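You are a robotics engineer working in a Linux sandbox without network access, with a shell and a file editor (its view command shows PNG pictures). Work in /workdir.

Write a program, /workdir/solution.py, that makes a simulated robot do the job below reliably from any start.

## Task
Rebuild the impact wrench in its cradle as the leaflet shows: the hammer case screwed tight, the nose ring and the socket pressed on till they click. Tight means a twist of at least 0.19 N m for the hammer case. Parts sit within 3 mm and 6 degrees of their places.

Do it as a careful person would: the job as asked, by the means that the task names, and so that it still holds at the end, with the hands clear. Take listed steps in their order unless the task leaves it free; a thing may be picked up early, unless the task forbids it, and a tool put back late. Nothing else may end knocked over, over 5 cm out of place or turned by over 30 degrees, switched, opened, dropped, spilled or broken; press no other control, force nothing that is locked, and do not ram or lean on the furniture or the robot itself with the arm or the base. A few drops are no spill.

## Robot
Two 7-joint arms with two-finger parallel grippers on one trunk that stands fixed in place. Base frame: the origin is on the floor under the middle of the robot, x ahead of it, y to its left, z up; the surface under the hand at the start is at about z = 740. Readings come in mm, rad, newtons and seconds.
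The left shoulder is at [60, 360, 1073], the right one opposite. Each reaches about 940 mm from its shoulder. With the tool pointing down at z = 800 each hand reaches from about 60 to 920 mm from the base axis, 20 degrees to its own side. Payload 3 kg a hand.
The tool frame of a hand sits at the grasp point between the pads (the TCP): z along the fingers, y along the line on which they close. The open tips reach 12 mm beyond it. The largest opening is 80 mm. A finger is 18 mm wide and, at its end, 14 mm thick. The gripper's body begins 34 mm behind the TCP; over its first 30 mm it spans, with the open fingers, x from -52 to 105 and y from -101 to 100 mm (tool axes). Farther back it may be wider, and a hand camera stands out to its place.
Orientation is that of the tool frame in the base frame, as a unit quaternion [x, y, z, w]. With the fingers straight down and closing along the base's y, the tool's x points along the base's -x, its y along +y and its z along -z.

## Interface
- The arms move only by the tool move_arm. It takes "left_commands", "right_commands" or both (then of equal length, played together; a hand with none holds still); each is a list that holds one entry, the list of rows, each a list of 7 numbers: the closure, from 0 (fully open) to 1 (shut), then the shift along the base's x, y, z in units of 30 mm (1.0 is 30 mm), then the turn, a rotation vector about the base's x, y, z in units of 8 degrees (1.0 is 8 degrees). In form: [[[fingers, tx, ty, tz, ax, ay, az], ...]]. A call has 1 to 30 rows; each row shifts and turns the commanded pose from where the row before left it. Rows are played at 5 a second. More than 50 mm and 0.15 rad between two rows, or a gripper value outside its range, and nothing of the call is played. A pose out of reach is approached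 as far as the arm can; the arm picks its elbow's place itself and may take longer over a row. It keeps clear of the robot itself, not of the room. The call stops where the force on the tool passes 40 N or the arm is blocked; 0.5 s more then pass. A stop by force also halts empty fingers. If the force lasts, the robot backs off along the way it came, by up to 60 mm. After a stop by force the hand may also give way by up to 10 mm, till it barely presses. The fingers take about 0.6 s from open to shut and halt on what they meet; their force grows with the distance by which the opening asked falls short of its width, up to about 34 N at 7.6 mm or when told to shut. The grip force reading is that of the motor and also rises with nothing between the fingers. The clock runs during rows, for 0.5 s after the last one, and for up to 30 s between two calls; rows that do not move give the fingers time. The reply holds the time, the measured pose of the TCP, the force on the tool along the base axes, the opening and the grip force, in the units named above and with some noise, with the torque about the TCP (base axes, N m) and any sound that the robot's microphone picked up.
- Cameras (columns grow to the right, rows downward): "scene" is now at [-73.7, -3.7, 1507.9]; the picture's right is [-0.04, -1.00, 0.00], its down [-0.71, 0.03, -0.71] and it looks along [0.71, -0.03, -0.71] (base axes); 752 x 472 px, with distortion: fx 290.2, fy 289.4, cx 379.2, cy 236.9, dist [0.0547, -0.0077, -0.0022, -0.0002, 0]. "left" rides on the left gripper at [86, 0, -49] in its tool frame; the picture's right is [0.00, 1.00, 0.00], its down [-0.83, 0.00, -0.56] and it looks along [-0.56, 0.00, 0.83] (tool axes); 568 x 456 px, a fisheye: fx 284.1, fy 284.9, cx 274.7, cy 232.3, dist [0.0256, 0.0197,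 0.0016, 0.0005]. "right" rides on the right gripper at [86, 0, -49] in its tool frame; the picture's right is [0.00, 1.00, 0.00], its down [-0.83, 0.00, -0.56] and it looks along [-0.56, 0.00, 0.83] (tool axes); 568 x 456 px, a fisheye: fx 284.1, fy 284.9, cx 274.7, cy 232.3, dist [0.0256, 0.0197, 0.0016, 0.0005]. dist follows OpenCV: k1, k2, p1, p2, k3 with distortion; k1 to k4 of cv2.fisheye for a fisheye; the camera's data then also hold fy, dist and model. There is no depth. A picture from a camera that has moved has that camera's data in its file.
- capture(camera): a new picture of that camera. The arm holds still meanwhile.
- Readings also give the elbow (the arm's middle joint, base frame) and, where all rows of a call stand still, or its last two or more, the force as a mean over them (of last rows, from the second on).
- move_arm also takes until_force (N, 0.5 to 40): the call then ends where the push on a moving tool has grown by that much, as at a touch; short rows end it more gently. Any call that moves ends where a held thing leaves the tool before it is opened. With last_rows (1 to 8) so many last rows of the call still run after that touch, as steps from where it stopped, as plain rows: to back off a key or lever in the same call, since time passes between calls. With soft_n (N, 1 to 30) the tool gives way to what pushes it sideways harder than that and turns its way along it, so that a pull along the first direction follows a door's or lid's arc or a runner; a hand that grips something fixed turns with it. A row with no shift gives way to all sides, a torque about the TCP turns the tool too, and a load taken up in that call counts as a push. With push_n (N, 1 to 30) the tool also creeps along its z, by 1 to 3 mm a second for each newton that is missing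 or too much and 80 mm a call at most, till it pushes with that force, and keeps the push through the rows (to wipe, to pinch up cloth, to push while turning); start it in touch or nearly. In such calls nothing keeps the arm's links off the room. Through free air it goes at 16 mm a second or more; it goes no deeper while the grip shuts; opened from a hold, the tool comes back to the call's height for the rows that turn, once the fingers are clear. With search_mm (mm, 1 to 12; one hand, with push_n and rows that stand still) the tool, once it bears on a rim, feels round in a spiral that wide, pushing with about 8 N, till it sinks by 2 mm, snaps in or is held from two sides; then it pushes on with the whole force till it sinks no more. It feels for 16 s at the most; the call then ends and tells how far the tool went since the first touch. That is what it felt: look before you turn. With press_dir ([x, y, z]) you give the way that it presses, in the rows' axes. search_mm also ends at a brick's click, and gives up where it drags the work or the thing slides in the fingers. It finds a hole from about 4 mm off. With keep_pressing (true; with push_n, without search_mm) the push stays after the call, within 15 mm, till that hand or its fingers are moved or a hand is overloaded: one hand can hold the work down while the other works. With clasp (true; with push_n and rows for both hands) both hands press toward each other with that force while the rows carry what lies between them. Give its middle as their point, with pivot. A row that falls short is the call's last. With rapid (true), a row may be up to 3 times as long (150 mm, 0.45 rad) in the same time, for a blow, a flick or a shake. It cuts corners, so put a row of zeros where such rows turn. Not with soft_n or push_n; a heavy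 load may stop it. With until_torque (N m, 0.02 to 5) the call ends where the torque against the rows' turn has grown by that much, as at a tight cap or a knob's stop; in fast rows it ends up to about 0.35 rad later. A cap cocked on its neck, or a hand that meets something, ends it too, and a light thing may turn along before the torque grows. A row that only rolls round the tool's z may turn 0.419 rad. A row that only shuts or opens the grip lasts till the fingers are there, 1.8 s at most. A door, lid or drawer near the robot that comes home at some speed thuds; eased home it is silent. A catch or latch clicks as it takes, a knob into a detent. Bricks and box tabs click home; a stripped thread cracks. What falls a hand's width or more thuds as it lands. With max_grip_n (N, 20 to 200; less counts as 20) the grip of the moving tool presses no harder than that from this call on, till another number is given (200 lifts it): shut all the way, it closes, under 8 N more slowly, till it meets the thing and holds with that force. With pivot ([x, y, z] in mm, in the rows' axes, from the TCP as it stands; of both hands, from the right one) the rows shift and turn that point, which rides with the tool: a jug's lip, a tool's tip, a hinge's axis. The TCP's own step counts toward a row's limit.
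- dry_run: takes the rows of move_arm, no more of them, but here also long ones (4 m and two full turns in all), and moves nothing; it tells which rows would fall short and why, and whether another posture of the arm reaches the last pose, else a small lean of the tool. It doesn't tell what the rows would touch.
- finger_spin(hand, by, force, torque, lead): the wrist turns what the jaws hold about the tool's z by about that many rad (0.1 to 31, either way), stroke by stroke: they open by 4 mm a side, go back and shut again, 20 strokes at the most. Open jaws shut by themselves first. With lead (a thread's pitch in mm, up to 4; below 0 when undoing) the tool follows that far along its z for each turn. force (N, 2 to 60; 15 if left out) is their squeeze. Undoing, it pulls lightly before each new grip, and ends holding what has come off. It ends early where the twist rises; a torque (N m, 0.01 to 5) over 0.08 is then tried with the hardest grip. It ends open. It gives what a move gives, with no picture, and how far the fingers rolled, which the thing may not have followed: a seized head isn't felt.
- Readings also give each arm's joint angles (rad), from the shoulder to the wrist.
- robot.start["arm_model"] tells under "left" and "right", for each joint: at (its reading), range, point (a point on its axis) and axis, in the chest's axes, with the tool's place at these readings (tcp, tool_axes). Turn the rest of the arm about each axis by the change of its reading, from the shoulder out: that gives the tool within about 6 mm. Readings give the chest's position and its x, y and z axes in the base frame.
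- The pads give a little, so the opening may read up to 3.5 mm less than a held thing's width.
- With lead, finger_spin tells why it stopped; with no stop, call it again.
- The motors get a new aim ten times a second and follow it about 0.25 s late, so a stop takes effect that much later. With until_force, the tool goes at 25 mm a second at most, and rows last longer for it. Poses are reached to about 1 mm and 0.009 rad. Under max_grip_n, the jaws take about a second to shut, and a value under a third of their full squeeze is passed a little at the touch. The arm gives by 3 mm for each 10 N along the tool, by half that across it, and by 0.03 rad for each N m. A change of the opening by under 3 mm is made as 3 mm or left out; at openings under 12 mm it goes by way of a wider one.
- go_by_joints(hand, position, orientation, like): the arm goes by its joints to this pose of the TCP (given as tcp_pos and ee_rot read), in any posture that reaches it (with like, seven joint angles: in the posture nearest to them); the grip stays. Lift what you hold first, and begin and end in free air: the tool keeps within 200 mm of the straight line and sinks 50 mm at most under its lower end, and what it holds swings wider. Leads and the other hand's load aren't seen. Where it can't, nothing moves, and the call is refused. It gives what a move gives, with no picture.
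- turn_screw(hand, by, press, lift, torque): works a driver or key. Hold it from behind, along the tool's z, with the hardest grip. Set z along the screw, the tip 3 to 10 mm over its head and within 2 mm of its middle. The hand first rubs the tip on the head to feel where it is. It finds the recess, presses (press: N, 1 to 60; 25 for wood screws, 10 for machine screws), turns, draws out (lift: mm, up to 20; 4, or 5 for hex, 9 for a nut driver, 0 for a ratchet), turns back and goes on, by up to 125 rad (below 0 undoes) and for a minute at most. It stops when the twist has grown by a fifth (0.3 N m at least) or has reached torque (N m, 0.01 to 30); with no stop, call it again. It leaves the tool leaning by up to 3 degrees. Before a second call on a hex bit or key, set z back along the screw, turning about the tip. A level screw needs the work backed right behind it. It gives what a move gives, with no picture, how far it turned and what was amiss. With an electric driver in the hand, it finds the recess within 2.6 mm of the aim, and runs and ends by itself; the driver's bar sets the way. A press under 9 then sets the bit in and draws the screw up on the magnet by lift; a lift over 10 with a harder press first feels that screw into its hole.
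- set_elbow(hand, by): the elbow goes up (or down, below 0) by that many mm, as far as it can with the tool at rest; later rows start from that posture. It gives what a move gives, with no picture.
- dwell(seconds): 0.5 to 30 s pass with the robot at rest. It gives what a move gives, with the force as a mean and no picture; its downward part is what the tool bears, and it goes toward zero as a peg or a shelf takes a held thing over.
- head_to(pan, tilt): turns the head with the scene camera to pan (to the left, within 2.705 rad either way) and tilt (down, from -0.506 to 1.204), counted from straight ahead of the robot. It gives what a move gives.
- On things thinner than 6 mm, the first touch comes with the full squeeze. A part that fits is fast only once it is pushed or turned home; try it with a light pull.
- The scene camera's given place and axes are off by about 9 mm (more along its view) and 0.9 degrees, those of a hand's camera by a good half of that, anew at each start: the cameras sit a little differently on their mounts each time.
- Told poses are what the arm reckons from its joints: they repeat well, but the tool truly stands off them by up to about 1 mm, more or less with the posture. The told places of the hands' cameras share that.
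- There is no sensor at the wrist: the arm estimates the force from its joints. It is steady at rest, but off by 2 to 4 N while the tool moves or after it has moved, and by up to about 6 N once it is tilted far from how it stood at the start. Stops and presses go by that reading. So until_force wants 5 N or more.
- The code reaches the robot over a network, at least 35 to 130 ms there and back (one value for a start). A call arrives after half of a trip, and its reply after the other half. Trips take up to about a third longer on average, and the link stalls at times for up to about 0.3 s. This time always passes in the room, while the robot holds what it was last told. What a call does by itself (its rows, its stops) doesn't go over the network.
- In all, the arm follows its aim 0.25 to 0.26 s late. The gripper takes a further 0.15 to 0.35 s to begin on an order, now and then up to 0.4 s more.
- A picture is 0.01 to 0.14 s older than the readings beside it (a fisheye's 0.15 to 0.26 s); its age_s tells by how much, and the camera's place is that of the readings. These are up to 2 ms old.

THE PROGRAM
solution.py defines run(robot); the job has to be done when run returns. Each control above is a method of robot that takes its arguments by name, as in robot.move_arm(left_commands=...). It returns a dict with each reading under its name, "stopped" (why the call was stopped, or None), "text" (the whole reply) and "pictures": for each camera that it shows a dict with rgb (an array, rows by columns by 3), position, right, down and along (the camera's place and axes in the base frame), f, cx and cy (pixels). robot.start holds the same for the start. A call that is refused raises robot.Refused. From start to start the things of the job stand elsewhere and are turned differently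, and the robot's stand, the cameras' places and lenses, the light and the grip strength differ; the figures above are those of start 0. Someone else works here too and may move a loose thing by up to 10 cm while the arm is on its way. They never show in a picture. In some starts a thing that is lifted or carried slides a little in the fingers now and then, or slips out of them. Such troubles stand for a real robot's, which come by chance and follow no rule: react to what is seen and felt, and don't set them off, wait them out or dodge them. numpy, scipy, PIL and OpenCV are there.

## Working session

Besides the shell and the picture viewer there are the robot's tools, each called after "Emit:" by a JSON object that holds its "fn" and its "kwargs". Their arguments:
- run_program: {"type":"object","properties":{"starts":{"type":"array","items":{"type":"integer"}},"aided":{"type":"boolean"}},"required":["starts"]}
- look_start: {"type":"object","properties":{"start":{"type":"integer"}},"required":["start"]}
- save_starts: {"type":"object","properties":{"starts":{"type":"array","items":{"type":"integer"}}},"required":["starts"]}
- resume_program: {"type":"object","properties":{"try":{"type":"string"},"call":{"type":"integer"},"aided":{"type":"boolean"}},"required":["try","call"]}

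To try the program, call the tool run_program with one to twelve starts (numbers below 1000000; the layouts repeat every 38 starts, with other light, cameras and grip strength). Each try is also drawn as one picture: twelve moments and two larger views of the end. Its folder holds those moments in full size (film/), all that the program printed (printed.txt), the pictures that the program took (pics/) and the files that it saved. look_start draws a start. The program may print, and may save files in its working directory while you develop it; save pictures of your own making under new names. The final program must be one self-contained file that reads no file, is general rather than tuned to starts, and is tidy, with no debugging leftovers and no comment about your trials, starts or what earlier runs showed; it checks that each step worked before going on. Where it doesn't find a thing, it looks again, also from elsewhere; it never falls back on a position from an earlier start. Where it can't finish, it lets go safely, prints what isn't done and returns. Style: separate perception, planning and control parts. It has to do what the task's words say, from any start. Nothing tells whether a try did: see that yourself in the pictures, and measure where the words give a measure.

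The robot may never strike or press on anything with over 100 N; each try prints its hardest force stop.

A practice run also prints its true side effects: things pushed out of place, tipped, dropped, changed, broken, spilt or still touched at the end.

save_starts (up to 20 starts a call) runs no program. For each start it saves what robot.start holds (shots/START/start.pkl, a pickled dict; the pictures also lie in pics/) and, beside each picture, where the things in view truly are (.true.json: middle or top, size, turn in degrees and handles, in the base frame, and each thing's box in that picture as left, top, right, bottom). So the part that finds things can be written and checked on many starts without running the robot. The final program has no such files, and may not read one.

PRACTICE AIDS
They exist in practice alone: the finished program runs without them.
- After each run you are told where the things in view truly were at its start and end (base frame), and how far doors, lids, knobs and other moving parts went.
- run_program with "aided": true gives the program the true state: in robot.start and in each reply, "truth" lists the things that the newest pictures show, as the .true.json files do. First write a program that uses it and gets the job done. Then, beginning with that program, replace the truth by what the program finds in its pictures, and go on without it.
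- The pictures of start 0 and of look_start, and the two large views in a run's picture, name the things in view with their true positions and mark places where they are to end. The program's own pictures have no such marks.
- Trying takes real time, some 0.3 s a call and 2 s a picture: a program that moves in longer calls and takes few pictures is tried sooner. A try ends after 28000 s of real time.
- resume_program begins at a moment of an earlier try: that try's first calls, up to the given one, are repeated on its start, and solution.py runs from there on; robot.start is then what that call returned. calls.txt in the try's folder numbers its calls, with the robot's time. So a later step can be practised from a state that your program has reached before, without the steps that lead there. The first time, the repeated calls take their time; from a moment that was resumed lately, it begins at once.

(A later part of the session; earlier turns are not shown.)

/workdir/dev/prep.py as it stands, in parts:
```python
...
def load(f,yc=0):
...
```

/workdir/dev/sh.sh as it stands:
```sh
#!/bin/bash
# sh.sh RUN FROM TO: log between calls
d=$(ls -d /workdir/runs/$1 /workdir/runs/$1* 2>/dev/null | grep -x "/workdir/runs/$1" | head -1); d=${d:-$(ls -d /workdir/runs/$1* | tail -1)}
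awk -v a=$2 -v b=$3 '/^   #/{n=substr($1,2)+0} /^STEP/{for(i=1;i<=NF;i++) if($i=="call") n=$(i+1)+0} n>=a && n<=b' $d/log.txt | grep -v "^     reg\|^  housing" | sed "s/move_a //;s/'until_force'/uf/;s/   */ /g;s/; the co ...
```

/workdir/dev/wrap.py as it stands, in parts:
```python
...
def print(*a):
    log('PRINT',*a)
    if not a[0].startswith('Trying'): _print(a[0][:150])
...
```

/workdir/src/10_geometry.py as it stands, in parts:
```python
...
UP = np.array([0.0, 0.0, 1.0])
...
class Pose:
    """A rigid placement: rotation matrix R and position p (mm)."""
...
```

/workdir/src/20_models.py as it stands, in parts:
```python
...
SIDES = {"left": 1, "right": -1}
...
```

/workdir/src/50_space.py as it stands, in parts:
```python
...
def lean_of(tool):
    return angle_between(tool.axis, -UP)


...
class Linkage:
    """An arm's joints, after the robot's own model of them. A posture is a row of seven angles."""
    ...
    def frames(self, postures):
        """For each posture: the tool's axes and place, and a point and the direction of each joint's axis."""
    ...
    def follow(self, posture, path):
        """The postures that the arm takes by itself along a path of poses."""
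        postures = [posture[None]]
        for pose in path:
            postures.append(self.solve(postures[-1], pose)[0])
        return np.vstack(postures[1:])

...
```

```bash
cd /workdir && dev/sh.sh 030_start10 155 193 | cut -c1-140; ls runs/030_start10/s0*.pkl | tr '\n' ' '
```

```text
 #155 l9 [658.6 10.1 882.8] F[-0.2 1.4 -0.5] w20.8 E267,1268 q-0.3,0.9 
 seated planet [659.21 10.81 821.36] t0.0@5 y-100.0 s0.43
 off [0.76 0.04 0.47]
STEP 7 ring gear call 157 t=379s cpu=69
 #158 l23 [832.2 361.5 828.8] F[1.1 1. 0.3] w80.0 E367,1165 q-0.1,1.0 
 #160 l23 [832.3 361.7 828.5] F[-0.2 2.4 1.5] w80.0 E402,1157 q-0.4,1.1 
 rec ring ge [830.08 359.65 745.19] t14.0@22 y39.4 s0.30
STEP 7 ring gear call 161 t=385s cpu=70
 #162 l23 [577. 137.6 920.5] F[1.7 -0.1 0.1] w80.0 E311,1359 q-0.1,0.7 
 #164 l18 [577.5 401.5 921. ] F[0.3 -0.5 0.8] w80.0 E371,1375 q0.0,0.7 
 #166 l18 [560.8 415.8 920.6] F[1.7 1.1 0. ] w80.0 E376,1379 q-0.0,0.7 
 #168 l14 [640.7 245.5 920.3] F[1.2 1.9 0.7] w80.0 E344,1346 q-0.1,0.8 
 #170 l15 [760.5 395.3 920.6] F[1.7 1. 0.5] w80.0 E393,1280 q-0.1,1.0 
 #172 l14 [822.1 214.3 936.6] F[1.1 2.2 0.9] w80.0 E336,1224 q0.0,1.0 
 #174 l16 [796.3 401.3 944.7] F[1.2 0.9 0.3] w80.0 E361,1290 q0.1,0.7 
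 #176 l18 [838. 135.8 953.4] F[2.3 2.8 1.2] w80.0 E262,1234 q-0.0,0.7 
 #178 l13 [745.5 216.6 921.4] F[0.4 0.1 -0.1] w80.0 E279,1280 q0.2,1.0 
 #180 l13 [579.3 231.6 919.7] F[1.7 1.3 -0.1] w80.0 E309,1369 q0.1,0.7 
 #182 l16 [601.6 61.1 920.2] F[0.2 1. 0.5] w80.0 E255,1334 q0.1,0.8 
 #184 l14 [688.5 95.8 920. ] F[1. -0.2 0.5] w80.0 E272,1295 q-0.0,0.9 
 SEARCH left ['ring gear']
 board [699.82 266.13 739.75] t0.0@-29 y0.2 s0.74
 found ring gear [888. 376. 747.] t0 s0.67
STEP 7 ring gear call 185 t=424s cpu=84
 #186 l22 [867.5 375.7 824.1] F[1.7 1.3 0.6] w80.0 E325,1160 q0.4,0.7 
 #188 l23 [868. 375.6 836.2] F[1.3 1.6 0.1] w80.0 E370,1173 q-0.0,0.7 
 rec ring ge [887.77 376.04 740.32] t0.0@-64 y-0.0 s0.68
 plan None
 shove None
 MISHAP the ring gear cannot be taken as it lies
PRINT Trying again: the ring gear cannot be taken as it lies.
STEP 7 ring gear call 189 t=434s cpu=85
 #190 l23 [868. 376.3 823.1] F[1.6 0.9 -0.7] w80.0 E325,1159 q0.4,0.7 
 #192 l23 [867.9 375.4 836. ] F[0.3 1.3 1.3] w80.0 E371,1173 q-0.0,0.7 
 rec ring ge [887.79 376.02 740.14] t0.0@-73 y-0.1 s0.68
 plan None
 shove None
 MISHAP the ring gear cannot be taken as it lies
PRINT Trying again: the ring gear cannot be taken as it lies.
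STEP 7 ring gear call 193 t=442s cpu=87
runs/030_start10/s0030.pkl runs/030_start10/s0049.pkl runs/030_start10/s0066.pkl runs/030_start10/s0084.pkl runs/030_start10/s0103.pkl runs/030_start10/s0122.pkl runs/030_start10/s0140.pkl runs/030_start10/s0157.pkl runs/030_start10/s0161.pkl runs/030_start10/s0185.pkl runs/030_start10/s0189.pkl runs/030_start10/s0193.pkl runs/030_start10/s0197.pkl runs/030_start10/s0221.pkl runs/030_start10/s0227.pkl runs/030_start10/s0231.pkl runs/030_start10/s0235.pkl runs/030_start10/s0239.pkl runs/030_start10/s0243.pkl runs/030_start10/s0267.pkl runs/030_start10/s0271.pkl runs/030_start10/s0275.pkl runs/030_start10/s0279.pkl runs/030_start10/s0283.pkl runs/030_start10/s0287.pkl runs/030_start10/s0311.pkl runs/030_start10/s0315.pkl runs/030_start10/s0319.pkl runs/030_start10/s0323.pkl runs/030_start10/s0327.pkl runs/030_start10/s0331.pkl runs/030_start10/s0357.pkl runs/030_start10/s0361.pkl runs/030_start10/s0365.pkl runs/030_start10/s0369.pkl runs/030_start10/s0373.pkl 
```

```bash
cd /workdir && dev/sh.sh 030_start27 180 246 | cut -c1-150
```

```text
STEP 8 cam shaft call 180 t=444s cpu=94
 #181 l22 [829. 380.5 852.5] F[0.6 0.7 -0.6] w79.9 E325,1174 q0.4,1.1 
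 #183 l23 [829.2 380.6 852.2] F[0.8 0.4 -0.7] w79.9 E363,1181 q0.1,1.0 
 rec cam sha [821.12 380.48 747.24] t22.1@3 y18.8 s0.45
 plan cost 3.7 grasp [832.79 381.02 775.96] lean 11 yaw -25 home [664.06 51.17 830.95] t0.0@0 y-0.7 fall 0.0
 #185 l15 [835.4 389.6 823.9] F[0.4 0.8 0.4] w25.1 E376,1123 q0.3,1.2 
 reach_f cam sha [820.97 380.21 747.24] t22.1@3 y18.8 s0.05
 MISHAP the cam shaft has moved
PRINT Trying again: the cam shaft has moved.
STEP 8 cam shaft call 186 t=454s cpu=96
 #187 l14 [830.1 381. 853.5] F[0.2 0.1 0.1] w79.7 E325,1173 q0.4,1.1 
 #189 l23 [829.9 380.8 853.3] F[0.3 -0.1 -0.4] w79.7 E366,1180 q0.0,1.1 
 rec cam sha [816.87 389.62 758.17] t89.2@3 y102.9 s0.11
STEP 8 cam shaft call 190 t=460s cpu=97
 #191 l20 [575.4 186.1 918.9] F[-0.1 0.4 -0.9] w79.7 E298,1365 q0.1,0.7 
 #193 l18 [575.4 451.6 919.1] F[1. 1.3 0.5] w79.7 E361,1372 q0.1,0.7 
 #195 l18 [559.5 464.8 918.8] F[-0.1 1.6 -1.6] w79.7 E373,1376 q0.1,0.7 
 #197 l14 [639. 295. 919.9] F[0.5 0. 0.2] w79.7 E322,1350 q0.1,0.8 
 #199 l14 [759.8 444.9 920. ] F[-1.3 2.3 -0.9] w79.7 E359,1276 q0.2,1.0 
 #201 l14 [821.4 263.1 934.7] F[-0.6 1.4 0.6] w79.7 E315,1232 q0.3,1.1 
 #203 l16 [795. 451.3 943.7] F[0.4 1.7 -1.1] w79.7 E329,1277 q0.5,0.7 
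 #205 l18 [837.2 185.9 951.2] F[0.3 1.5 -2.2] w79.7 E235,1237 q0.4,0.7 
 #207 l13 [744.2 266.9 919.4] F[0.1 0.9 -0.6] w79.7 E241,1270 q0.5,1.0 
 #209 l13 [578.7 281.8 919.7] F[0.9 1. -1. ] w79.7 E277,1365 q0.3,0.7 
 #211 l16 [600.6 110.9 919. ] F[-0.4 0.5 -0.4] w79.7 E229,1338 q0.3,0.8 
 #213 l14 [688.1 145.9 919.3] F[0.3 1.3 0.1] w79.7 E241,1302 q0.3,0.9 
 SEARCH left ['cam shaft']
 board [693.63 301.91 739.79] t0.0@26 y2.8 s0.68
 found cam shaft [886. 303. 765.] t0 s0.61
STEP 8 cam shaft call 214 t=488s cpu=104
 swing [0.68 0.55 -0.4 1.74 0.26 0.91 -0.87] > [0.1 0.98 -0.05 1.22 0.06 0.69 1.09]
 #215 l2 [688.1 145.9 919.3] F[0.4 1.4 0. ] w79.7 E241,1302 q0.3,0.9 
 #216 go_by_ l0 [864.7 304.2 845.2] F[-0.5 1.1 -1.3] w79.7 E332,1180 q0.1,0.7 
 #217 l5 [864.7 304.1 845.5] F[-0.3 1.1 -1.1] w79.7 E332,1180 q0.1,0.7 
 #219 l23 [864.6 304.1 845.9] F[0. 1.7 -1.1] w79.7 E378,1175 q-0.4,0.7 
 rec cam sha [886.56 303.07 740.84] t0.0@-45 y14.2 s0.61
 plan cost 3.6 grasp [886.56 303.07 771.84] lean 20 yaw -45 home [664.06 51.17 830.95] t0.0@0 y-0.7 fall 0.0
 #221 l9 [874.6 314.5 817.5] F[0.2 1.5 -0.2] w25.1 E403,1139 q-0.2,0.7 
 reach_f cam sha [886.54 303. 740.84] t0.0@48 y14.2 s0.71
 #223 l15 {uf: 8} [886.6 301.4 771.1] F[0.9 1.6 0.2] w25.1 E384,1084 q-0.2,0.7 
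 #224 l4 [886.7 301.4 771.1] F[0.9 1.9 0.2] w11.6 E384,1084 q-0.2,0.7 
 #225 l20 [664.7 48.7 891.7] F[-4.4 1.6 17.6] w5.1 E336,1294 q-0.2,0.4 
 #226 l4 [664.2 48.5 892. ] F[-1.5 0.7 -1. ] w15.1 E336,1294 q-0.2,0.4 
 MISHAP the fingers do not hold the cam shaft
PRINT Trying again: the fingers do not hold the cam shaft.
STEP 8 cam shaft call 226 t=507s cpu=106 DOUBT
 #227 l19 [664.1 51.3 938.5] F[0.4 -0.3 -0.3] w79.4 E339,1281 q-0.5,1.0 
 MISHAP the left hand did not get to where it was sent
PRINT Trying again: the left hand did not get to where it was sent.
STEP 8 cam shaft call 227 t=510s cpu=107 DOUBT
 #228 l27 [664.2 51.2 948.9] F[0.2 0.9 0.3] w79.4 E290,1303 q-0.2,1.0 
 #230 l23 [663.8 51.2 949.3] F[-0.3 -0.1 -0.1] w79.4 E330,1291 q-0.5,1.0 
 seated cam sha [663.26 51.82 830.83] t0.1@-93 y-0.2 s0.19
 off [-0.8 0.65 -0.12]
 rec cam sha [661.25 50.69 834.2 ] t12.6@117 y-132.5 s0.56
STEP 8 cam shaft call 231 t=516s cpu=108
 swing [-0.1 0.63 0.69 1.65 -0.45 1.02 -1.36] > [0.38 0.51 0.1 1.7 -0.06 0.94 -2.63]
 #232 l2 [663.8 51.2 949.3] F[-0.3 -0.3 0. ] w79.4 E330,1291 q-0.5,1.0 
 #233 go_by_ l0 [659. 54.8 941.6] F[0.8 0.9 0.3] w79.4 E270,1308 q-0.1,0.9 
 #234 l5 [658.9 55.2 941.9] F[1. 0.9 0.2] w79.4 E270,1309 q-0.1,0.9 
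 #236 l22 [659. 55.5 941.8] F[-1.2 1.5 -0.2] w79.4 E237,1308 q0.1,0.9 
 rec cam sha [661.3 50.36 834.42] t13.0@121 y-131.8 s0.69
 plan cost 1.2 grasp [657.66 56.33 864.63] lean 13 yaw -74 home [664.06 51.17 830.95] t0.0@0 y-120.7 fall 0.0
 #238 l9 [651.5 65.5 912.4] F[-1.2 1.6 -0.7] w25.1 E259,1321 q0.3,0.6 
 reach_f cam sha [661.25 49.7 834.42] t13.0@121 y-131.8 s0.73
 #240 l15 {uf: 8} [657.5 54.4 863.1] F[-0.7 1.9 0.1] w25.1 E246,1295 q0.3,0.5 
 #241 l4 [657.5 54.4 863.2] F[-0.5 1.5 0.1] w11.6 E246,1295 q0.3,0.5 
 #242 l9 [664. 50.1 880.1] F[0. 1.4 -1.3] w0.0 E223,1281 q0.1,0.8 stopped in row 6 (left hand): the held thing left the tool 
 #243 l4 [663.9 50. 880.3] F[0.1 1.7 -1.2] w10.0 E223,1282 q0.1,0.8 
 MISHAP the fingers do not hold the cam shaft
PRINT Trying again: the fingers do not hold the cam shaft.
STEP 8 cam shaft call 243 t=530s cpu=111 DOUBT
 #244 l15 [663.6 50.4 949.5] F[-0.3 1. -0.4] w79.9 E220,1303 q0.2,1.0 
 #246 l23 [663.7 50.4 949.4] F[-1. 1.1 -0.9] w79.9 E255,1307 q0.0,1.0 
 seated cam sha [663.76 51.35 830.46] t0.2@-46 y-0.6 s0.23
 off [-0.3 0.18 -0.5 ]
 rec cam sha [648.45 48.67 857.61] t118.0@2 y62.6 s0.30
 verify_ planet [663.66 51.07 816.89] t0.2@-52 y-0.5 s0.55
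```

```bash
cd /workdir && dev/sh.sh 030_start27 247 570 | grep -v "^ #.* l[0-9]* \[.*\] w\(79\|80\)" | grep -v "^ #.* r[0-9]* \[.*\] w\(79\|80\)" | grep -v "^PRINT Try" | cut -c1-140; cat dev/ts.py
```

```text
STEP 8 cam shaft call 247 t=535s cpu=112
 SEARCH left ['cam shaft']
 board [682.63 299.65 739.78] t0.0@15 y0.4 s0.68
 found cam shaft [709. 168. 756.] t102 s0.30
STEP 8 cam shaft call 271 t=588s cpu=137
 rec cam sha [710.28 143.53 759.19] t101.0@93 y145.1 s0.27
STEP 8 cam shaft call 275 t=597s cpu=138
 seated cam sha [663.8 51.35 830.51] t0.1@-20 y-0.6 s0.25
 off [-0.26 0.18 -0.44]
 rec cam sha [661.92 51.45 835.97] t19.1@-175 y-121.8 s0.31
 verify_ planet [663.48 51.26 816.89] t0.3@-63 y0.6 s0.50
 SEARCH right ['cam shaft']
 board [737.01 -207.78 739.82] t0.0@140 y-10.3 s0.53
STEP 8 cam shaft call 304 t=646s cpu=160
 swing [0.75 0.76 -0.67 1.56 0.57 0.67 -0.1 ] > [0.19 0.5 -0.09 1.77 0.06 0.87 0.94]
 SEARCH left ['cam shaft']
 board [682.67 299.46 739.81] t0.0@-6 y0.4 s0.68
 found cam shaft [710. 170. 752.] t109 s0.38
STEP 8 cam shaft call 331 t=701s cpu=186
 rec cam sha [707.3 148.34 763.54] t112.2@87 y105.4 s0.37
 plan None
 plan None
 plan None
 plan None
 plan cost 9.1 grasp [708.81 173.37 758.82] lean 22 yaw -93 home [657.03 513.05 758.49] t90.0@146 y165.0 fall 0.0
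 plan cost 9.8 grasp [631.28 530.31 758.49] lean 30 yaw -34 home [664.06 51.17 830.95] t0.0@0 y-0.7 fall 0.0
 #336 l15 [710.4 191.4 805.4] F[-1.4 1.6 -0.4] w24.3 E389,1239 q0.1,0.6 
 reach_f cam sha [707.66 148.14 763.54] t112.2@87 y105.4 s0.18
 MISHAP the cam shaft has moved
STEP 8 cam shaft call 337 t=714s cpu=189
 rec cam sha [716.81 143.34 770.8 ] t115.0@88 y90.9 s0.37
 plan None
 plan None
 plan None
 plan None
 plan cost 11.5 grasp [717.41 166.06 760.69] lean 17 yaw -87 home [657.03 513.05 758.48] t90.0@146 y148.9 fall 1.1
 plan cost 8.1 grasp [631.28 530.31 758.48] lean 30 yaw -34 home [664.06 51.17 830.95] t0.0@0 y-0.7 fall 0.0
 #342 l14 [705.4 173.8 808.1] F[0.2 1.9 0.2] w25.1 E344,1263 q-0.2,0.3 
 reach_f cam sha [718.09 142.73 770.8 ] t115.0@88 y90.9 s0.16
 MISHAP the cam shaft has moved
STEP 8 cam shaft call 343 t=723s cpu=191
 rec cam sha [721.28 144.78 759.89] t98.1@92 y112.9 s0.27
STEP 8 cam shaft call 347 t=728s cpu=192
 swing [0.85 0.91 -0.66 1.28 0.5 0.79 0.18] > [0.34 0.59 -0.01 1.62 0.01 0.94 1.19]
 SEARCH right ['cam shaft']
 board [736.98 -207.61 739.84] t0.0@146 y-10.3 s0.50
STEP 8 cam shaft call 374 t=779s cpu=219
 swing [0.26 0.61 0.31 1.62 -0.22 0.95 -0.4 ] > [0.21 0.49 0.1 1.94 0.87 0.73 -1.96]
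 SEARCH left ['cam shaft']
 board [682.7 299.59 739.79] t0.0@36 y0.3 s0.67
 found cam shaft [710. 156. 757.] t101 s0.31
STEP 8 cam shaft call 401 t=833s cpu=246
 SEARCH left []
 board [682.66 299.48 739.81] t0.0@25 y0.4 s0.67
 found cam shaft [715. 170. 751.] t110 s0.51
STEP 8 cam shaft call 425 t=877s cpu=265
 rec cam sha [713.5 146.72 760.98] t111.1@87 y105.8 s0.45
 plan None
 plan None
 plan None
 plan None
 plan cost 12.7 grasp [714.7 169.59 754.64] lean 9 yaw -93 home [653.22 527.43 758.49] t90.0@-116 y-97.2 fall 0.0
 plan cost 8.5 grasp [639.63 499.57 758.49] lean 52 yaw -116 home [664.06 51.17 830.95] t0.0@0 y-0.7 fall 0.0
 #430 l15 [714.4 161. 802.9] F[1.3 0.3 1.3] w24.6 E242,1235 q-0.0,0.8 
 reach_f cam sha [713.73 147.44 760.98] t111.1@87 y105.8 s0.37
 #432 l15 {uf: 8} [715.6 169.4 754.7] F[-0.1 1.1 -0.4] w24.6 E237,1207 q0.0,0.7 
 #433 l4 [715.6 169.5 753.7] F[0.1 0.7 0.1] w11.1 E237,1206 q0.0,0.7 
 #434 l27 [643.8 505.7 780.3] F[1.4 1.4 -1.2] w11.1 E385,1220 q0.7,1.3 
 #435 l17 {uf: 5} [643.6 506. 761.8] F[-1.6 1.8 1.2] w11.1 E387,1209 q0.8,1.3 stopped in row 15 (left hand): touch 
 #436 l4 [643.6 506. 761.7] F[-1.7 1.9 0.7] w18.1 E387,1209 q0.8,1.3 
 #437 l9 [654.8 528.7 804.7] F[-0.3 1.6 -0.9] w18.1 E398,1220 q0.7,1.3 
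STEP 8 cam shaft call 437 t=903s cpu=268
 rec cam sha [656.02 531.25 759.32] t109.9@-116 y-110.6 s0.50
 plan cost 15.6 grasp [639.62 497.28 756.02] lean 50 yaw -116 home [664.06 51.17 830.95] t0.0@0 y-0.7 fall 0.0
 swing [-0.06 0.5 -0.18 2.03 0.16 0.62 -1.92] > [0.02 0.57 -0.08 2.15 -1.65 0.71 -0.56]
 #442 l2 [642.1 503.8 841.3] F[-0.2 0.3 -0.4] w25.1 E388,1312 q0.2,0.6 
 #443 go_by_ l0 [623.2 462.7 786.9] F[1.7 0.2 -0.5] w25.1 E358,1293 q-1.6,0.7 
 #444 l5 [623.2 462.9 787.1] F[1.6 0.4 -0.6] w25.1 E358,1293 q-1.6,0.7 
 reach_f cam sha [656.25 532.09 759.32] t109.9@-116 y-110.6 s0.48
 #446 l15 {uf: 8} [640.1 497.5 754.4] F[1.3 -0.1 -0.2] w25.1 E371,1263 q-1.7,0.6 
 #447 l4 [640. 497.5 754.4] F[1.3 0. -0.3] w11.1 E371,1263 q-1.7,0.6 
 swing [-0. 0.7 -0.13 2.03 -1.71 0.65 -0.53] > [1.28 0.6 -0.87 1.9 -2.44 0.14 -3.25]
 #448 l3 [639.9 497.7 809.9] F[1.6 0.1 -2.4] w11.1 E371,1299 q-1.6,0.6 
 MISHAP the robot refused a call (it found no way there; nothing moved)
 #449 l26 [603.9 289.8 984. ] F[-0.7 0.3 -1.4] w11.1 E353,1378 q-0.0,0.9 
 swing [-0.11 0.11 0.25 2.17 -0.04 0.86 -0.63] > [1.28 0.6 -0.87 1.9 -2.44 0.14 -3.25]
 #450 l2 [603.9 289.9 984. ] F[-0.4 0.2 -1.5] w11.1 E353,1378 q-0.0,0.9 
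 MISHAP the robot refused a call (it found no way there; nothing moved)
 MISHAP the left hand did not get to where it was sent
STEP 8 cam shaft call 450 t=920s cpu=270
 swing [-0.11 0.11 0.25 2.17 -0.04 0.86 -0.63] > [-0.47 0.59 0.07 2.02 -1.99 -0.06 -1.32]
 #451 l2 [603.9 289.9 984. ] F[-0.8 0.3 -1.4] w11.1 E353,1378 q-0.0,0.9 
 MISHAP the robot refused a call (it found no way there; nothing moved)
 #452 l7 [603.9 289.9 984. ] F[-0.8 0.3 -1.4] w11.1 E353,1378 q-0.0,0.9 
 swing [-0.11 0.11 0.25 2.17 -0.04 0.86 -0.63] > [-0.47 0.59 0.07 2.02 -1.99 -0.06 -1.32]
 #453 l2 [603.9 289.9 984. ] F[-0.5 0.3 -1.6] w11.1 E353,1378 q-0.0,0.9 
 MISHAP the robot refused a call (it found no way there; nothing moved)
 MISHAP the left hand did not get to where it was sent
STEP 8 cam shaft call 453 t=922s cpu=270
 #454 l16 [636.5 493.1 786.7] F[0.8 -0.2 -0.7] w11.1 E398,1292 q-1.2,0.4 
 #455 l17 {uf: 5} [637. 493.1 766.6] F[-0.2 -0.8 -0.4] w11.1 E397,1279 q-1.3,0.3 
 #456 l4 [636.8 492.8 765.7] F[0.2 0. -1.2] w18.1 E397,1278 q-1.3,0.3 
 #457 l9 [625.6 470.4 809.7] F[1.7 -0.1 -1.8] w18.1 E388,1312 q-1.2,0.4 
 rec cam sha [648.83 517.65 759.51] t109.6@-116 y-77.4 s0.44
 plan None
 plan None
 plan None
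 plan None
 plan cost 9.2 grasp [637.71 495.05 755.72] lean 20 yaw 64 home [730.67 428.05 758.48] t90.0@137 y176.2 fall 0.0
 plan cost 9.0 grasp [707.84 449.02 758.48] lean 30 yaw -43 home [664.06 51.17 830.95] t0.0@0 y-0.7 fall 0.0
 #462 l27 [629.2 479.1 801.6] F[1. 1.1 -0.3] w24.6 E319,1296 q-0.1,0.2 
 reach_f cam sha [649.27 518.51 759.51] t109.6@-116 y-77.4 s0.51
 #464 l15 {uf: 8} [637.3 494.9 754.5] F[0.5 -0.3 0.1] w24.6 E328,1261 q-0.1,0.2 
 #465 l4 [637.3 494.9 754.6] F[0.2 -0.2 0.4] w10.8 E327,1261 q-0.1,0.2 
 #466 l21 [710.8 444.1 782.5] F[0.5 0. -1.4] w10.8 E443,1245 q-0.3,0.7 
 #467 l17 {uf: 5} [711. 443.6 762.3] F[-0.3 1.3 -0.6] w10.8 E444,1233 q-0.3,0.6 stopped in row 16 (left hand): touch 
 #468 l4 [711.1 443.6 762.3] F[-0.1 1. -0.7] w17.8 E444,1233 q-0.3,0.6 
 #469 l10 [710.7 443.3 811.9] F[0.5 -0.2 -0.2] w17.8 E441,1262 q-0.3,0.7 
STEP 8 cam shaft call 469 t=944s cpu=273
 rec cam sha [726.75 430.99 757.57] t109.4@137 y-162.4 s0.35
STEP 8 cam shaft call 473 t=950s cpu=274
 SEARCH left ['cam shaft']
 board [682.66 299.52 739.77] t0.0@15 y0.4 s0.70
 found cam shaft [708. 447. 751.] t109 s0.52
STEP 8 cam shaft call 497 t=978s cpu=281
 rec cam sha [725.36 430.73 759.92] t110.1@137 y128.1 s0.43
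 plan None
 plan None
 plan None
 plan None
 plan cost 8.7 grasp [707.1 447.94 755.76] lean 20 yaw -43 home [657.03 513.05 758.49] t90.0@146 y137.6 fall 0.0
 plan cost 8.6 grasp [631.28 530.31 758.49] lean 30 yaw -34 home [664.06 51.17 830.95] t0.0@0 y-0.7 fall 0.0
 #502 l13 [694.9 459.8 802.3] F[-0.4 2.1 0.3] w25.1 E464,1272 q0.2,0.3 
 reach_f cam sha [725.15 430.73 759.92] t110.1@137 y128.2 s0.56
 #504 l15 {uf: 8} [707. 447.9 754.9] F[-0.9 2.7 -0.6] w25.1 E465,1237 q0.2,0.3 
 #505 l4 [707.9 448. 755. ] F[-0.9 1.9 -0.1] w11.1 E465,1236 q0.2,0.3 
 #506 l11 [636.2 526.8 782.7] F[0.7 0.9 -1.6] w11.1 E426,1283 q0.0,0.5 
 #507 l17 {uf: 5} [636.3 527.3 763. ] F[1.2 2.1 1.4] w11.1 E429,1271 q0.0,0.5 
 #508 l4 [636.3 527.5 761.8] F[-0.4 1.3 -0.2] w18.1 E429,1270 q0.0,0.5 
 #509 l9 [636.2 527.3 812.1] F[-0.9 0.3 0.4] w18.1 E423,1299 q0.0,0.6 
STEP 8 cam shaft call 509 t=991s cpu=283
 rec cam sha [652.59 516.6 760.15] t111.6@144 y149.6 s0.44
 plan None
 plan None
 plan None
 plan None
 plan cost 8.8 grasp [632.15 531.32 755.87] lean 22 yaw -36 home [710.74 428.13 758.43] t90.0@138 y143.0 fall 0.0
 plan cost 8.1 grasp [687.83 449.01 758.43] lean 30 yaw -42 home [664.06 51.17 830.95] t0.0@0 y-0.7 fall 0.0
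 #514 l14 [617.4 541.5 802.4] F[-1.7 1.6 -1.5] w24.8 E484,1301 q0.5,0.3 
 reach_f cam sha [652.72 516.93 760.14] t111.5@144 y149.6 s0.52
 #516 l15 {uf: 8} [632.2 531.3 755.2] F[-1. 1.8 0.5] w24.8 E495,1265 q0.5,0.2 
 #517 l4 [632.2 531.3 755.3] F[-0.9 1.7 0.6] w11.1 E495,1265 q0.5,0.2 
 #518 l11 [691.5 444.3 783.4] F[0.8 0.5 -0.2] w11.1 E375,1262 q0.1,0.6 
 #519 l17 {uf: 5} [692. 444.6 764. ] F[0.6 1.5 -0.8] w11.1 E376,1250 q0.1,0.6 stopped in row 15 (left hand): touch 
 #520 l4 [692. 444.6 764.1] F[0.6 1.1 -0.4] w18.1 E376,1250 q0.1,0.6 
 #521 l9 [691.9 444.5 814.4] F[1.2 -0.6 -0.2] w18.1 E375,1278 q0.1,0.7 
STEP 8 cam shaft call 521 t=1007s cpu=285
 rec cam sha [706.49 431.91 759.96] t110.4@137 y-122.8 s0.40
 plan None
 plan None
 plan None
 plan None
 plan cost 8.8 grasp [688.11 449.03 755.78] lean 20 yaw -43 home [655.04 513.07 758.48] t90.0@146 y-113.6 fall 0.0
 plan cost 8.9 grasp [629.27 530.3 758.48] lean 30 yaw -34 home [664.06 51.17 830.95] t0.0@0 y-0.7 fall 0.0
 #526 l13 [674.7 460.6 802. ] F[-0.5 0.7 0.4] w25.1 E437,1286 q0.5,0.3 
 reach_f cam sha [705.93 432.36 759.96] t110.4@137 y-122.7 s0.56
 #528 l15 {uf: 8} [688. 449.3 755.3] F[-0.3 2. -0.4] w25.1 E438,1252 q0.5,0.3 
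 #529 l4 [688. 449.3 755.3] F[-0.1 1.8 -0.5] w11.1 E438,1252 q0.5,0.3 
 #530 l10 [634.2 526.6 783.8] F[-0.7 1.6 -1.7] w11.1 E395,1282 q0.2,0.5 
 #531 l17 {uf: 5} [635.1 526.1 763.7] F[-0.5 -0.3 -0.7] w11.1 E397,1270 q0.2,0.5 stopped in row 15 (left hand): touch 
 #532 l4 [634.6 526. 763.7] F[-0.2 0.1 -0.8] w18.1 E397,1270 q0.2,0.5 
 #533 l10 [634.3 526.2 813.4] F[-0.3 1. -1.2] w18.1 E393,1298 q0.2,0.6 
STEP 8 cam shaft call 533 t=1023s cpu=287
 rec cam sha [650.59 515.06 759.19] t109.1@146 y145.0 s0.49
 plan None
 plan None
 plan None
 plan None
 plan cost 8.6 grasp [629.78 529.35 755.68] lean 19 yaw -34 home [710.74 428.13 758.5 ] t90.0@138 y137.1 fall 0.0
 plan cost 8.0 grasp [687.83 449.01 758.5 ] lean 30 yaw -42 home [664.06 51.17 830.95] t0.0@0 y-0.7 fall 0.0
 #538 l14 [616. 537. 801.3] F[-1.1 1.9 -0.4] w24.6 E444,1305 q0.7,0.3 
 reach_f cam sha [651.4 514.77 759.19] t109.1@146 y145.0 s0.59
 #540 l15 {uf: 8} [630.7 528.1 754.6] F[-0.3 0.7 -0.7] w24.6 E455,1271 q0.7,0.3 
 #541 l4 [630.7 528.2 754.5] F[0. 0.7 -0.5] w10.8 E455,1271 q0.7,0.3 
 #542 l11 [665.3 480.2 777.3] F[0.2 0.5 0. ] w0.0 E389,1274 q0.4,0.4 stopped in row 4 (left hand): the held thing left the tool 
 #543 l4 [665.1 480.5 777.3] F[-0.3 1.4 0.2] w10.0 E390,1274 q0.4,0.4 
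 MISHAP the fingers do not hold the cam shaft
STEP 8 cam shaft call 543 t=1033s cpu=290
 SEARCH left ['cam shaft']
 board [682.73 299.6 739.8 ] t0.0@26 y0.4 s0.67
 found cam shaft [667. 486. 751.] t109 s0.54
PRINT Stopping: the cam shaft could not be built in. Not built in: cam shaft, spring seat, spring, hammer, anvil, thrust washer, hammer case
END call 568 t=1061s cpu=297
stack 
 stator [664.71 51.03 788.04] t0.1 
 rotor [663.7 50.53 798.98] t0.1 
 bearing plate [663.61 50.96 810.75] t0.3 
 planet carrier [664.04 51.2 826.36] t0.2 
 planet gear [676.33 51.7 825.78] t0.0 
 planet gear [657.88 61.56 825.64] t0.0 
 planet gear [657.89 40.84 825.73] t0.0 
 ring gear [664.28 50.95 823.46] t0.3
# contact sheet of a run's tiles: ts.py RUN from to [tag]
import sys,glob,cv2,numpy as np
d=(glob.glob(f'/workdir/runs/{sys.argv[1]}') or sorted(glob.glob(f'/workdir/runs/{sys.argv[1]}*')))[-1]; a,b=int(sys.argv[2]),int(sys.argv[3]); tag=sys.argv[4:] 
F=[f for f in sorted(glob.glob(d+'/t0*.png')+glob.glob(d+'/t1*.png')) if a<=int(f.split('/')[-1][1:5])<=b and (not tag or any(t in f.split('/')[-1] for t in tag))]
T=[cv2.imread(f) for f in F][:42]; c=min(7 if len(T)%7==0 else 6,len(T))
while len(T)%c: T.append(T[0]*0)
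cv2.imwrite('/workdir/pics/a.png',np.vstack([np.hstack(T[i:i+c]) for i in range(0,len(T),c)]))
```

```bash
cd /workdir && python3 -c "
import pickle,numpy as np
S=pickle.load(open('shots/0/start.pkl','rb'))
print(np.array(S['arm_model']['left']['range']).T)
"; for d in runs/029* runs/030* runs/028*; do grep -A3 "^  swing" $d/log.txt | awk -v d=$(basename $d) '/swing/{s=$0} /refused/{print "REF",d,s} /go_by_/{print "ok ",d,s}' ; done | sed 's/  */ /g;s/swing//' | awk '{k=$1; split($0,a,">"); gsub(/[\[\]]/,"",a[2]); n=split(a[2],q," "); if(k=="REF" || q[6]<0.45) print}' | cut -c1-140;  cat runs/029*/log.txt runs/030*/log.txt | grep -c go_by_
```

```text
[[-2.86234 -1.72788 -2.86234  0.10472 -2.86234 -0.57596 -3.64774]
 [ 2.86234  1.72788  2.86234  3.03687  2.86234  3.12414  2.07694]]
ok 029_start2  [-0. 0.35 -0.14 2.14 0.08 0.65 1.38] > [-0.2 0.36 0.05 2.3 1.81 0.24 -2.71]
ok 029_start2  [-0.14 0.58 0.01 2.13 2. 0.27 -2.88] > [ 0.59 0.3 -0.1 1.91 -1.87 0.28 -1.07]
ok 029_start27  [ 0.16 0.23 -0.22 2.5 0.12 0.42 -0.68] > [ 1.09 0.39 -0.98 2.61 2.31 0.31 -2.09]
REF 029_start27  [ 0.59 0.55 -0.08 1.96 -2.18 0.54 -0.56] > [0.49 0.38 0.04 1.95 2.08 0.22 0.89]
ok 029_start5  [ 0.28 0.34 0.01 2.38 -0.01 0.42 -1.79] > [ 1.44 0.46 -0.88 2.43 2.08 0.08 -1.46]
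ok 030_start1  [ 0.83 0.33 -0.59 2.45 0.42 0.46 0.93] > [-0.62 0.33 0.69 2.52 -2.41 0.31 -0.78]
ok 030_start1  [ 0.38 0.61 -0.13 1.82 0.11 0.71 -1.91] > [0.15 0.54 0.19 2.05 1.61 0.08 1.23]
REF 030_start1  [0.2 0.76 0.15 1.84 1.79 0.07 1.04] > [ 0.32 0.36 0.12 1.92 1.53 0.68 -2.07]
REF 030_start1  [0.19 0.7 0.17 1.9 1.67 0.07 1.17] > [ 0.21 0.13 0. 2.14 -0. 0.87 -0.57]
ok 030_start1  [-0.08 0.65 0.36 1.81 -0.33 0.74 -1.63] > [-0.08 0.67 0.21 1.91 -2.23 0.01 -1.14]
REF 030_start1  [-0.05 0.82 0.2 1.76 -2.19 0.02 -1.19] > [ 0.32 0.42 0.13 1.92 1.6 0.66 -2.16]
REF 030_start1  [ 0.42 0.64 -0.37 1.85 -1.8 -0.28 -1.33] > [ 0.36 0.13 -0.14 2.14 0.02 0.87 -0.59]
ok 030_start27  [ 0.03 0.23 -0.09 2.5 0.05 0.42 -1.68] > [ 1.09 0.38 -0.98 2.61 2.29 0.3 -2.07]
REF 030_start27  [-0. 0.7 -0.13 2.03 -1.71 0.65 -0.53] > [ 1.28 0.6 -0.87 1.9 -2.44 0.14 -3.25]
REF 030_start27  [-0.11 0.11 0.25 2.17 -0.04 0.86 -0.63] > [ 1.28 0.6 -0.87 1.9 -2.44 0.14 -3.25]
REF 030_start27  [-0.11 0.11 0.25 2.17 -0.04 0.86 -0.63] > [-0.47 0.59 0.07 2.02 -1.99 -0.06 -1.32]
REF 030_start27  [-0.11 0.11 0.25 2.17 -0.04 0.86 -0.63] > [-0.47 0.59 0.07 2.02 -1.99 -0.06 -1.32]
ok 030_start6  [ 0.19 1.02 -0.02 0.95 0.01 1.18 0.7 ] > [ 0.13 0.78 0.04 1.67 -2.34 0.27 -0.66]
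55
```

```bash
cd /workdir && for d in runs/029* runs/030*; do grep -A3 "^  swing" $d/log.txt | awk -v d=$(basename $d) '/swing/{s=$0; getline; t=$0; getline; r=($0 ~ /refused/)?"REF":"ok "; gsub(/F\[[^\]]*\]/,"",t); gsub(/F\[[^\]]*\]/,"",$0); if(r=="REF") $0=""; print r,d,s,t,$0}' ; done | sed 's/  */ /g;s/swing//;s/move_a//;s/E[0-9,-]* q[0-9.,-]*//g' | grep -v "w79\|w80" | cut -c1-200
```

```text
ok 029_start2  [ 0.7 0.87 -0.79 2.14 -1. 0.11 -0.9 ] > [ 0.52 0.43 -0.01 1.91 1.59 0.47 -2. ] #98  l3 [633.6 433.3 809.8] w0.0  stopped in row 3 (left hand): the held thing left the tool; the commande
ok 029_start2  [ 0.18 0.65 -0.24 2.1 -1.48 0.45 -0.68] > [ 0.51 0.49 -0.01 1.89 1.67 0.48 -2.09] #134  l3 [626.8 426.1 809.3] w8.7  #135 go_by_ l0 [663.2 2.7 927. ] w8.7  
ok 029_start2  [ 0.14 0.53 0.26 2.03 -0.22 0.62 -1.54] > [ 0.47 0.52 0.01 2.22 -2.32 0.53 -0.4 ] #344  r3 [ 609.8 -123.8 887.9] w30.2  #345 go_by_ r0 [ 564.4 -120.9 788. ] w30.2  
ok 029_start2  [ 0.41 0.66 0.03 2.08 -2.36 0.51 -0.4 ] > [ 0.42 0.49 -0.04 1.72 1.01 0.95 -1.91] #350  r4 [ 602.5 -121.8 884.5] w16.9  #351 go_by_ r0 [665.8 -7.4 980.1] w16.9  
ok 029_start2  [-0. 0.35 -0.14 2.14 0.08 0.65 1.38] > [-0.2 0.36 0.05 2.3 1.81 0.24 -2.71] #397  r2 [ 625.7 -441.1 879.7] w71.1  #398 go_by_ r0 [ 583.5 -469.5 836.1] w71.1  
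ok 029_start2  [-0.14 0.58 0.01 2.13 2. 0.27 -2.88] > [ 0.59 0.3 -0.1 1.91 -1.87 0.28 -1.07] #403  r3 [ 610.7 -460.8 823.5] w57.6  #404 go_by_ r0 [ 665.7 -1.1 1048.3] w57.6  
ok 029_start27  [ 0.16 0.23 -0.22 2.5 0.12 0.42 -0.68] > [ 1.09 0.39 -0.98 2.61 2.31 0.31 -2.09] #54  l2 [527. 395.2 837.5] w23.5  #55 go_by_ l0 [472.8 398.7 822.7] w23.5  
ok 029_start27  [ 0.99 0.7 -0.84 2.49 2.43 0.5 -2.04] > [ 0.6 0.37 -0.1 2.01 -2.01 0.46 -0.79] #60  l3 [495.7 397.2 808.7] w8.9  #61 go_by_ l0 [662.3 50.3 960.1] w8.9  
REF 029_start27  [ 0.59 0.55 -0.08 1.96 -2.18 0.54 -0.56] > [0.49 0.38 0.04 1.95 2.08 0.22 0.89] #65  l3 [661.9 50.2 959.7] w8.9  
ok 029_start4  [ 0.28 1.03 -0.07 0.94 0.07 1.18 1.26] > [ 0.11 0.95 -0.07 1.26 0.96 1.02 -2.8 ] #421  r2 [ 825.2 -173.1 888.8] w71.0  #422 go_by_ r0 [ 815. -210.3 849.7] w71.0  
ok 029_start4  [ 0.12 1.1 -0.01 1.15 0.94 0.95 -2.79] > [ 0.81 0.13 -0.12 2.29 -1.76 0.67 -0.84] #427  r3 [ 818.7 -176.8 876.6] w58.3  #428 go_by_ r0 [554.1 -30.7 987.4] w58.3  
ok 029_start5  [-0.13 1.03 0.35 1.34 -0.4 0.85 -0.59] > [ 0.49 0.64 0.08 1.54 -0.05 0.97 -1.65] #133  l3 [784.1 260.2 820.7] w12.5  #134 go_by_ l0 [659.2 -10.2 918.2] w12.5  
ok 029_start5  [ 0.28 0.34 0.01 2.38 -0.01 0.42 -1.79] > [ 1.44 0.46 -0.88 2.43 2.08 0.08 -1.46] #222  r2 [ 542.6 -212.3 820.9] w41.0  #223 go_by_ r0 [ 512.3 -215. 853.7] w41.0  
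ok 029_start5  [ 1.38 0.87 -0.81 2.27 2.31 0.32 -1.5 ] > [ 0.62 0.43 -0.06 1.92 -1.86 0.5 -0.91] #228  r3 [ 538.6 -212.6 844.8] w27.3  #229 go_by_ r0 [665.1 0. 965.8] w26.9  
ok 029_start5  [-0.46 0.55 0.55 2.05 -0.47 0.66 -2.73] > [-0.06 0.49 0.08 2.18 1.37 0.46 -2.22] #356  r2 [ 647.5 -306. 841.3] w31.2  #357 go_by_ r0 [ 628.2 -334.9 806.5] w31.2  
ok 029_start5  [ 0.1 0.42 -0.15 2.01 0.09 0.72 -2.72] > [ 0.25 0.41 -0. 2.21 -1.47 0.89 -0.66] #441  r2 [ 664. -391. 885.2] w71.0  #442 go_by_ r0 [ 625.5 -329.4 861. ] w71.0  
ok 029_start7  [-0.41 0.66 0.22 2.09 1.27 0.28 -2.12] > [ 0.64 0.5 -0.06 1.9 -1.96 0.52 -0.79] #78  l3 [628.5 483.4 808.9] w9.1  #79 go_by_ l0 [662. -0. 924.9] w9.1  
ok 030_start1  [ 0.2 1.09 -0.18 1. 0.19 1.06 -1.55] > [ 0.15 1.18 -0.01 0.86 -0.18 1.14 0.67] #123  l2 [837.6 285.4 827.3] w50.6  #124 go_by_ l0 [838.9 275.6 807.7] w50.6  
ok 030_start1  [ 0.83 0.33 -0.59 2.45 0.42 0.46 0.93] > [-0.62 0.33 0.69 2.52 -2.41 0.31 -0.78] #285  r2 [ 532.8 -273.3 832. ] w31.0  #286 go_by_ r0 [ 499. -273.4 822.6] w31.0  
ok 030_start1  [-0.58 0.61 0.63 2.38 -2.49 0.45 -0.82] > [ 0.31 0.43 0.11 1.89 1.5 0.76 -2.14] #291  r3 [ 527.4 -272.7 810.9] w17.0  #292 go_by_ r0 [639. -94.5 909.8] w0.0  stopped (right hand): the h
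ok 030_start1  [ 0.38 0.61 -0.13 1.82 0.11 0.71 -1.91] > [0.15 0.54 0.19 2.05 1.61 0.08 1.23] #334  r2 [ 688. -196.3 841.5] w30.4  #335 go_by_ r0 [ 660.6 -214.3 831.5] w30.4  
REF 030_start1  [0.2 0.76 0.15 1.84 1.79 0.07 1.04] > [ 0.32 0.36 0.12 1.92 1.53 0.68 -2.07] #340  r2 [ 683.6 -199.9 790.5] w17.0  
REF 030_start1  [0.19 0.7 0.17 1.9 1.67 0.07 1.17] > [ 0.21 0.13 0. 2.14 -0. 0.87 -0.57] #341  r2 [ 683.7 -199.8 790.3] w17.0  
ok 030_start1  [-0.08 0.65 0.36 1.81 -0.33 0.74 -1.63] > [-0.08 0.67 0.21 1.91 -2.23 0.01 -1.14] #352  r2 [ 689.8 -193.7 842.2] w30.7  #353 go_by_ r0 [ 657.2 -204. 806.4] w30.7  
REF 030_start1  [-0.05 0.82 0.2 1.76 -2.19 0.02 -1.19] > [ 0.32 0.42 0.13 1.92 1.6 0.66 -2.16] #358  r3 [ 684.3 -196.4 855.5] w16.6  
REF 030_start1  [ 0.42 0.64 -0.37 1.85 -1.8 -0.28 -1.33] > [ 0.36 0.13 -0.14 2.14 0.02 0.87 -0.59] #359  r2 [ 684.2 -196.8 855.2] w16.6  
ok 030_start1  [ 0.42 0.81 -0.28 2.07 -0.53 -0.38 -2.57] > [ 0.32 0.41 0.13 1.92 1.6 0.66 -2.15] #398  r3 [ 682.8 -196.1 855.6] w17.0  #399 go_by_ r0 [662.9 -7.4 979.9] w17.0  
ok 030_start1  [-0.07 0.6 -0.04 2.11 1.99 0.29 -2.84] > [ 0.62 0.3 -0.06 1.93 -1.67 0.47 -1.13] #448  r3 [ 622.6 -449.3 823.5] w57.6  #449 go_by_ r0 [ 665.3 -0.5 1044.7] w57.6  
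ok 030_start11  [-0.12 0.83 0.15 1.7 0.85 0.45 -1.72] > [ 0.61 0.29 -0.06 1.93 -1.67 0.46 -1.15] #302  r2 [ 765.2 -333.2 803.3] w57.5  #303 go_by_ r0 [ 664.2 0.5 1049.2] w57.5  
ok 030_start11  [ 0.31 0.8 -0.32 1.85 -0.96 0.42 -0.66] > [ 1.61 0.44 -1.13 1.99 0.53 0.77 1.66] #353  r3 [ 716.6 -381.4 819. ] w27.0  #354 go_by_ r0 [ 601.9 -24.1 1023.5] w27.0  
ok 030_start12  [ 0.19 0.96 -0.05 1.18 0.06 0.74 1.17] > [ 0.1 1.06 0.06 1.05 0.16 0.84 -2.37] #285  r2 [ 863.9 -236. 875.1] w71.0  #286 go_by_ r0 [ 861.5 -221.9 843.1] w71.0  
ok 030_start13  [-0.06 0.81 0.01 1.81 -1.31 -0.05 -1.93] > [ 0.27 0.18 0.08 2.08 1.64 0.59 -2.06] #324  r2 [ 734.3 -297.3 802. ] w57.5  #325 go_by_ r0 [ 665.6 -99. 1049.4] w57.5  
ok 030_start27  [ 0.03 0.23 -0.09 2.5 0.05 0.42 -1.68] > [ 1.09 0.38 -0.98 2.61 2.29 0.3 -2.07] #53  l2 [528. 394.3 836.6] w23.5  #54 go_by_ l0 [471.9 397.8 823.9] w23.5  
ok 030_start27  [ 0.98 0.7 -0.83 2.48 2.41 0.5 -2.02] > [ 0.6 0.37 -0.11 2.01 -2.02 0.45 -0.78] #59  l3 [497.3 397. 810. ] w9.2  #60 go_by_ l0 [661.8 50.6 960.6] w9.2  
ok 030_start27  [-0.06 0.5 -0.18 2.03 0.16 0.62 -1.92] > [ 0.02 0.57 -0.08 2.15 -1.65 0.71 -0.56] #442  l2 [642.1 503.8 841.3] w25.1  #443 go_by_ l0 [623.2 462.7 786.9] w25.1  
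REF 030_start27  [-0. 0.7 -0.13 2.03 -1.71 0.65 -0.53] > [ 1.28 0.6 -0.87 1.9 -2.44 0.14 -3.25] #448  l3 [639.9 497.7 809.9] w11.1  
REF 030_start27  [-0.11 0.11 0.25 2.17 -0.04 0.86 -0.63] > [ 1.28 0.6 -0.87 1.9 -2.44 0.14 -3.25] #450  l2 [603.9 289.9 984. ] w11.1  
REF 030_start27  [-0.11 0.11 0.25 2.17 -0.04 0.86 -0.63] > [-0.47 0.59 0.07 2.02 -1.99 -0.06 -1.32] #451  l2 [603.9 289.9 984. ] w11.1  
REF 030_start27  [-0.11 0.11 0.25 2.17 -0.04 0.86 -0.63] > [-0.47 0.59 0.07 2.02 -1.99 -0.06 -1.32] #453  l2 [603.9 289.9 984. ] w11.1  
ok 030_start6  [ 0.19 1.02 -0.02 0.95 0.01 1.18 0.7 ] > [ 0.13 0.78 0.04 1.67 -2.34 0.27 -0.66] #320  r2 [ 833.5 -219.8 888.5] w70.7  #321 go_by_ r0 [ 763.4 -217.4 813. ] w70.7  
ok 030_start6  [-0.25 0.95 0.34 1.27 -0.34 0.97 -1.94] > [-0.2 0.87 0.1 1.52 0.72 0.69 -1.77] #375  r2 [ 809.7 -364.9 838.3] w40.0  #376 go_by_ r0 [ 792.5 -396.9 808.9] w40.0  
ok 030_start9  [ 0.29 0.5 -0.6 2.01 0.41 0.74 0.48] > [-0. 0.46 -0.05 2.23 -1.64 0.77 -0.58] #393  r2 [ 636.8 -534.2 880. ] w71.0  #394 go_by_ r0 [ 607.3 -472.4 824.9] w71.0  
```

```bash
cd /workdir && cat dev/build.py && cat > dev/x_gbj.py <<'E'


def run(robot):
    np.set_printoptions(precision=2,suppress=True,linewidth=170)
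    L={s:Linkage(s,robot.start['arm_model'][s],robot.start['chest position']) for s in SIDES}
    out=open('log.txt','w')
    def go(side,q,dz=0,like=True,tag=''):
        q=np.array(q,float); R,p,_,_=L[side].frames(q[None]); T=Pose(R[0],p[0]+dz*UP)
        q=L[side].follow(q,[T]*3)[-1]
        try:
            r=robot.go_by_joints(hand=side,position=T.p.tolist(),orientation=Rotation.from_matrix(T.R).as_quat().tolist(),**({'like':q.tolist()} if like else {}))
            print(tag,'ok ',side,T.p,f'lean {lean_of(T):.0f}',q,np.array(r[side+'_joint angles']),r['stopped'],r['clock'],file=out); return True
        except robot.Refused as e:
            print(tag,'REF',side,T.p,f'lean {lean_of(T):.0f}',q,e,file=out); return False
    A=[-0.11,0.11,0.25,2.17,-0.04,0.86,-0.63]; B=[0.21,0.13,0.,2.14,0,0.87,-0.57]
    for side,home,T in (('left',A,[-0.47,0.59,0.07,2.02,-1.99,-0.06,-1.32]),('left',A,[1.28,0.6,-0.87,1.9,-2.44,0.14,-3.25]),('right',B,[0.19,0.7,0.17,1.9,1.67,0.07,1.17]),('right',B,[0.42,0.64,-0.37,1.85,-1.8,-0.28,-1.33])):
        go(side,home,tag='home')
        for dz,like in ((0,True),(30,True),(60,True),(100,True),(150,True),(0,False)):
            if go(side,T,dz,like,f' to {dz} {like}'):
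                go(side,home,tag=' back') or go(side,home,like=False,tag=' back2'); break
E
python3 dev/build.py dev/x_gbj.py
```

```text
import glob,sys
def text(extra=()):
    return '\n\n'.join(open(f).read() for f in sorted(glob.glob('/workdir/src/*.py'))+list(extra))
def load():
    import types
    m=types.ModuleType('sol'); sys.modules['sol']=m
    for f in sorted(glob.glob('/workdir/src/*.py')): exec(compile(open(f).read(),f,'exec'),m.__dict__)
    return m
if __name__=='__main__':
    open('/workdir/solution.py','w').write(text(sys.argv[1:]))
```

Emit:
{"fn": "run_program", "kwargs": {"starts": [27]}}

```text
start 27: the program ran to its end; ended at 33 s after 12 calls; force stops 0; side effects: none; picture: runs/031_start27/film.png
truly, at the start (base frame, mm): copper wound stator middle [584.0, 288.0, 765.0], turned 93.0 degrees; magnet rotor middle [528.0, 396.0, 752.0], turned 88.0 degrees; bearing plate middle [627.0, 206.0, 755.0], turned -9.0 degrees; planet carrier middle [763.0, 241.0, 758.0], turned -178.0 degrees; brass planet gear middle [766.0, 375.0, 758.0], turned -87.0 degrees; brass planet gear middle [778.0, 336.0, 758.0], turned -87.0 degrees; brass planet gear middle [770.0, 297.0, 758.0], turned -87.0 degrees; ring gear middle [837.0, 261.0, 752.0], turned -91.0 degrees; cam shaft middle [831.0, 380.0, 770.0], turned 167.0 degrees; brass spring seat middle [681.0, -132.0, 761.0], turned -100.0 degrees; blue spring middle [616.0, -97.0, 755.0], turned 105.0 degrees; impact hammer middle [598.0, -290.0, 760.0], turned -74.0 degrees; winged anvil middle [590.0, -147.0, 749.0], turned -79.0 degrees; white thrust washer middle [736.0, -205.0, 758.0], turned -100.0 degrees; hammer case middle [822.0, -141.0, 778.0], turned 79.0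 degrees; rubber nose ring middle [806.0, -254.0, 754.0], turned -128.0 degrees
truly, at the end (base frame, mm): copper wound stator middle [584.0, 288.0, 765.0], turned 93.0 degrees; magnet rotor middle [528.0, 396.0, 752.0], turned 88.0 degrees; bearing plate middle [627.0, 206.0, 755.0], turned -9.0 degrees; planet carrier middle [763.0, 241.0, 758.0], turned -178.0 degrees; brass planet gear middle [766.0, 375.0, 758.0], turned -87.0 degrees; brass planet gear middle [778.0, 336.0, 758.0], turned -87.0 degrees; brass planet gear middle [770.0, 297.0, 758.0], turned -87.0 degrees; ring gear middle [837.0, 261.0, 752.0], turned -91.0 degrees; cam shaft middle [831.0, 380.0, 770.0], turned 167.0 degrees; brass spring seat middle [681.0, -132.0, 761.0], turned -100.0 degrees; blue spring middle [616.0, -97.0, 755.0], turned 105.0 degrees; impact hammer middle [598.0, -290.0, 760.0], turned -74.0 degrees; winged anvil middle [590.0, -147.0, 749.0], turned -79.0 degrees; white thrust washer middle [736.0, -205.0, 758.0], turned -100.0 degrees; hammer case middle [822.0, -141.0, 778.0], turned 79.0 degrees; rubber nose ring middle [806.0, -254.0, 754.0], turned -128.0 degrees
```

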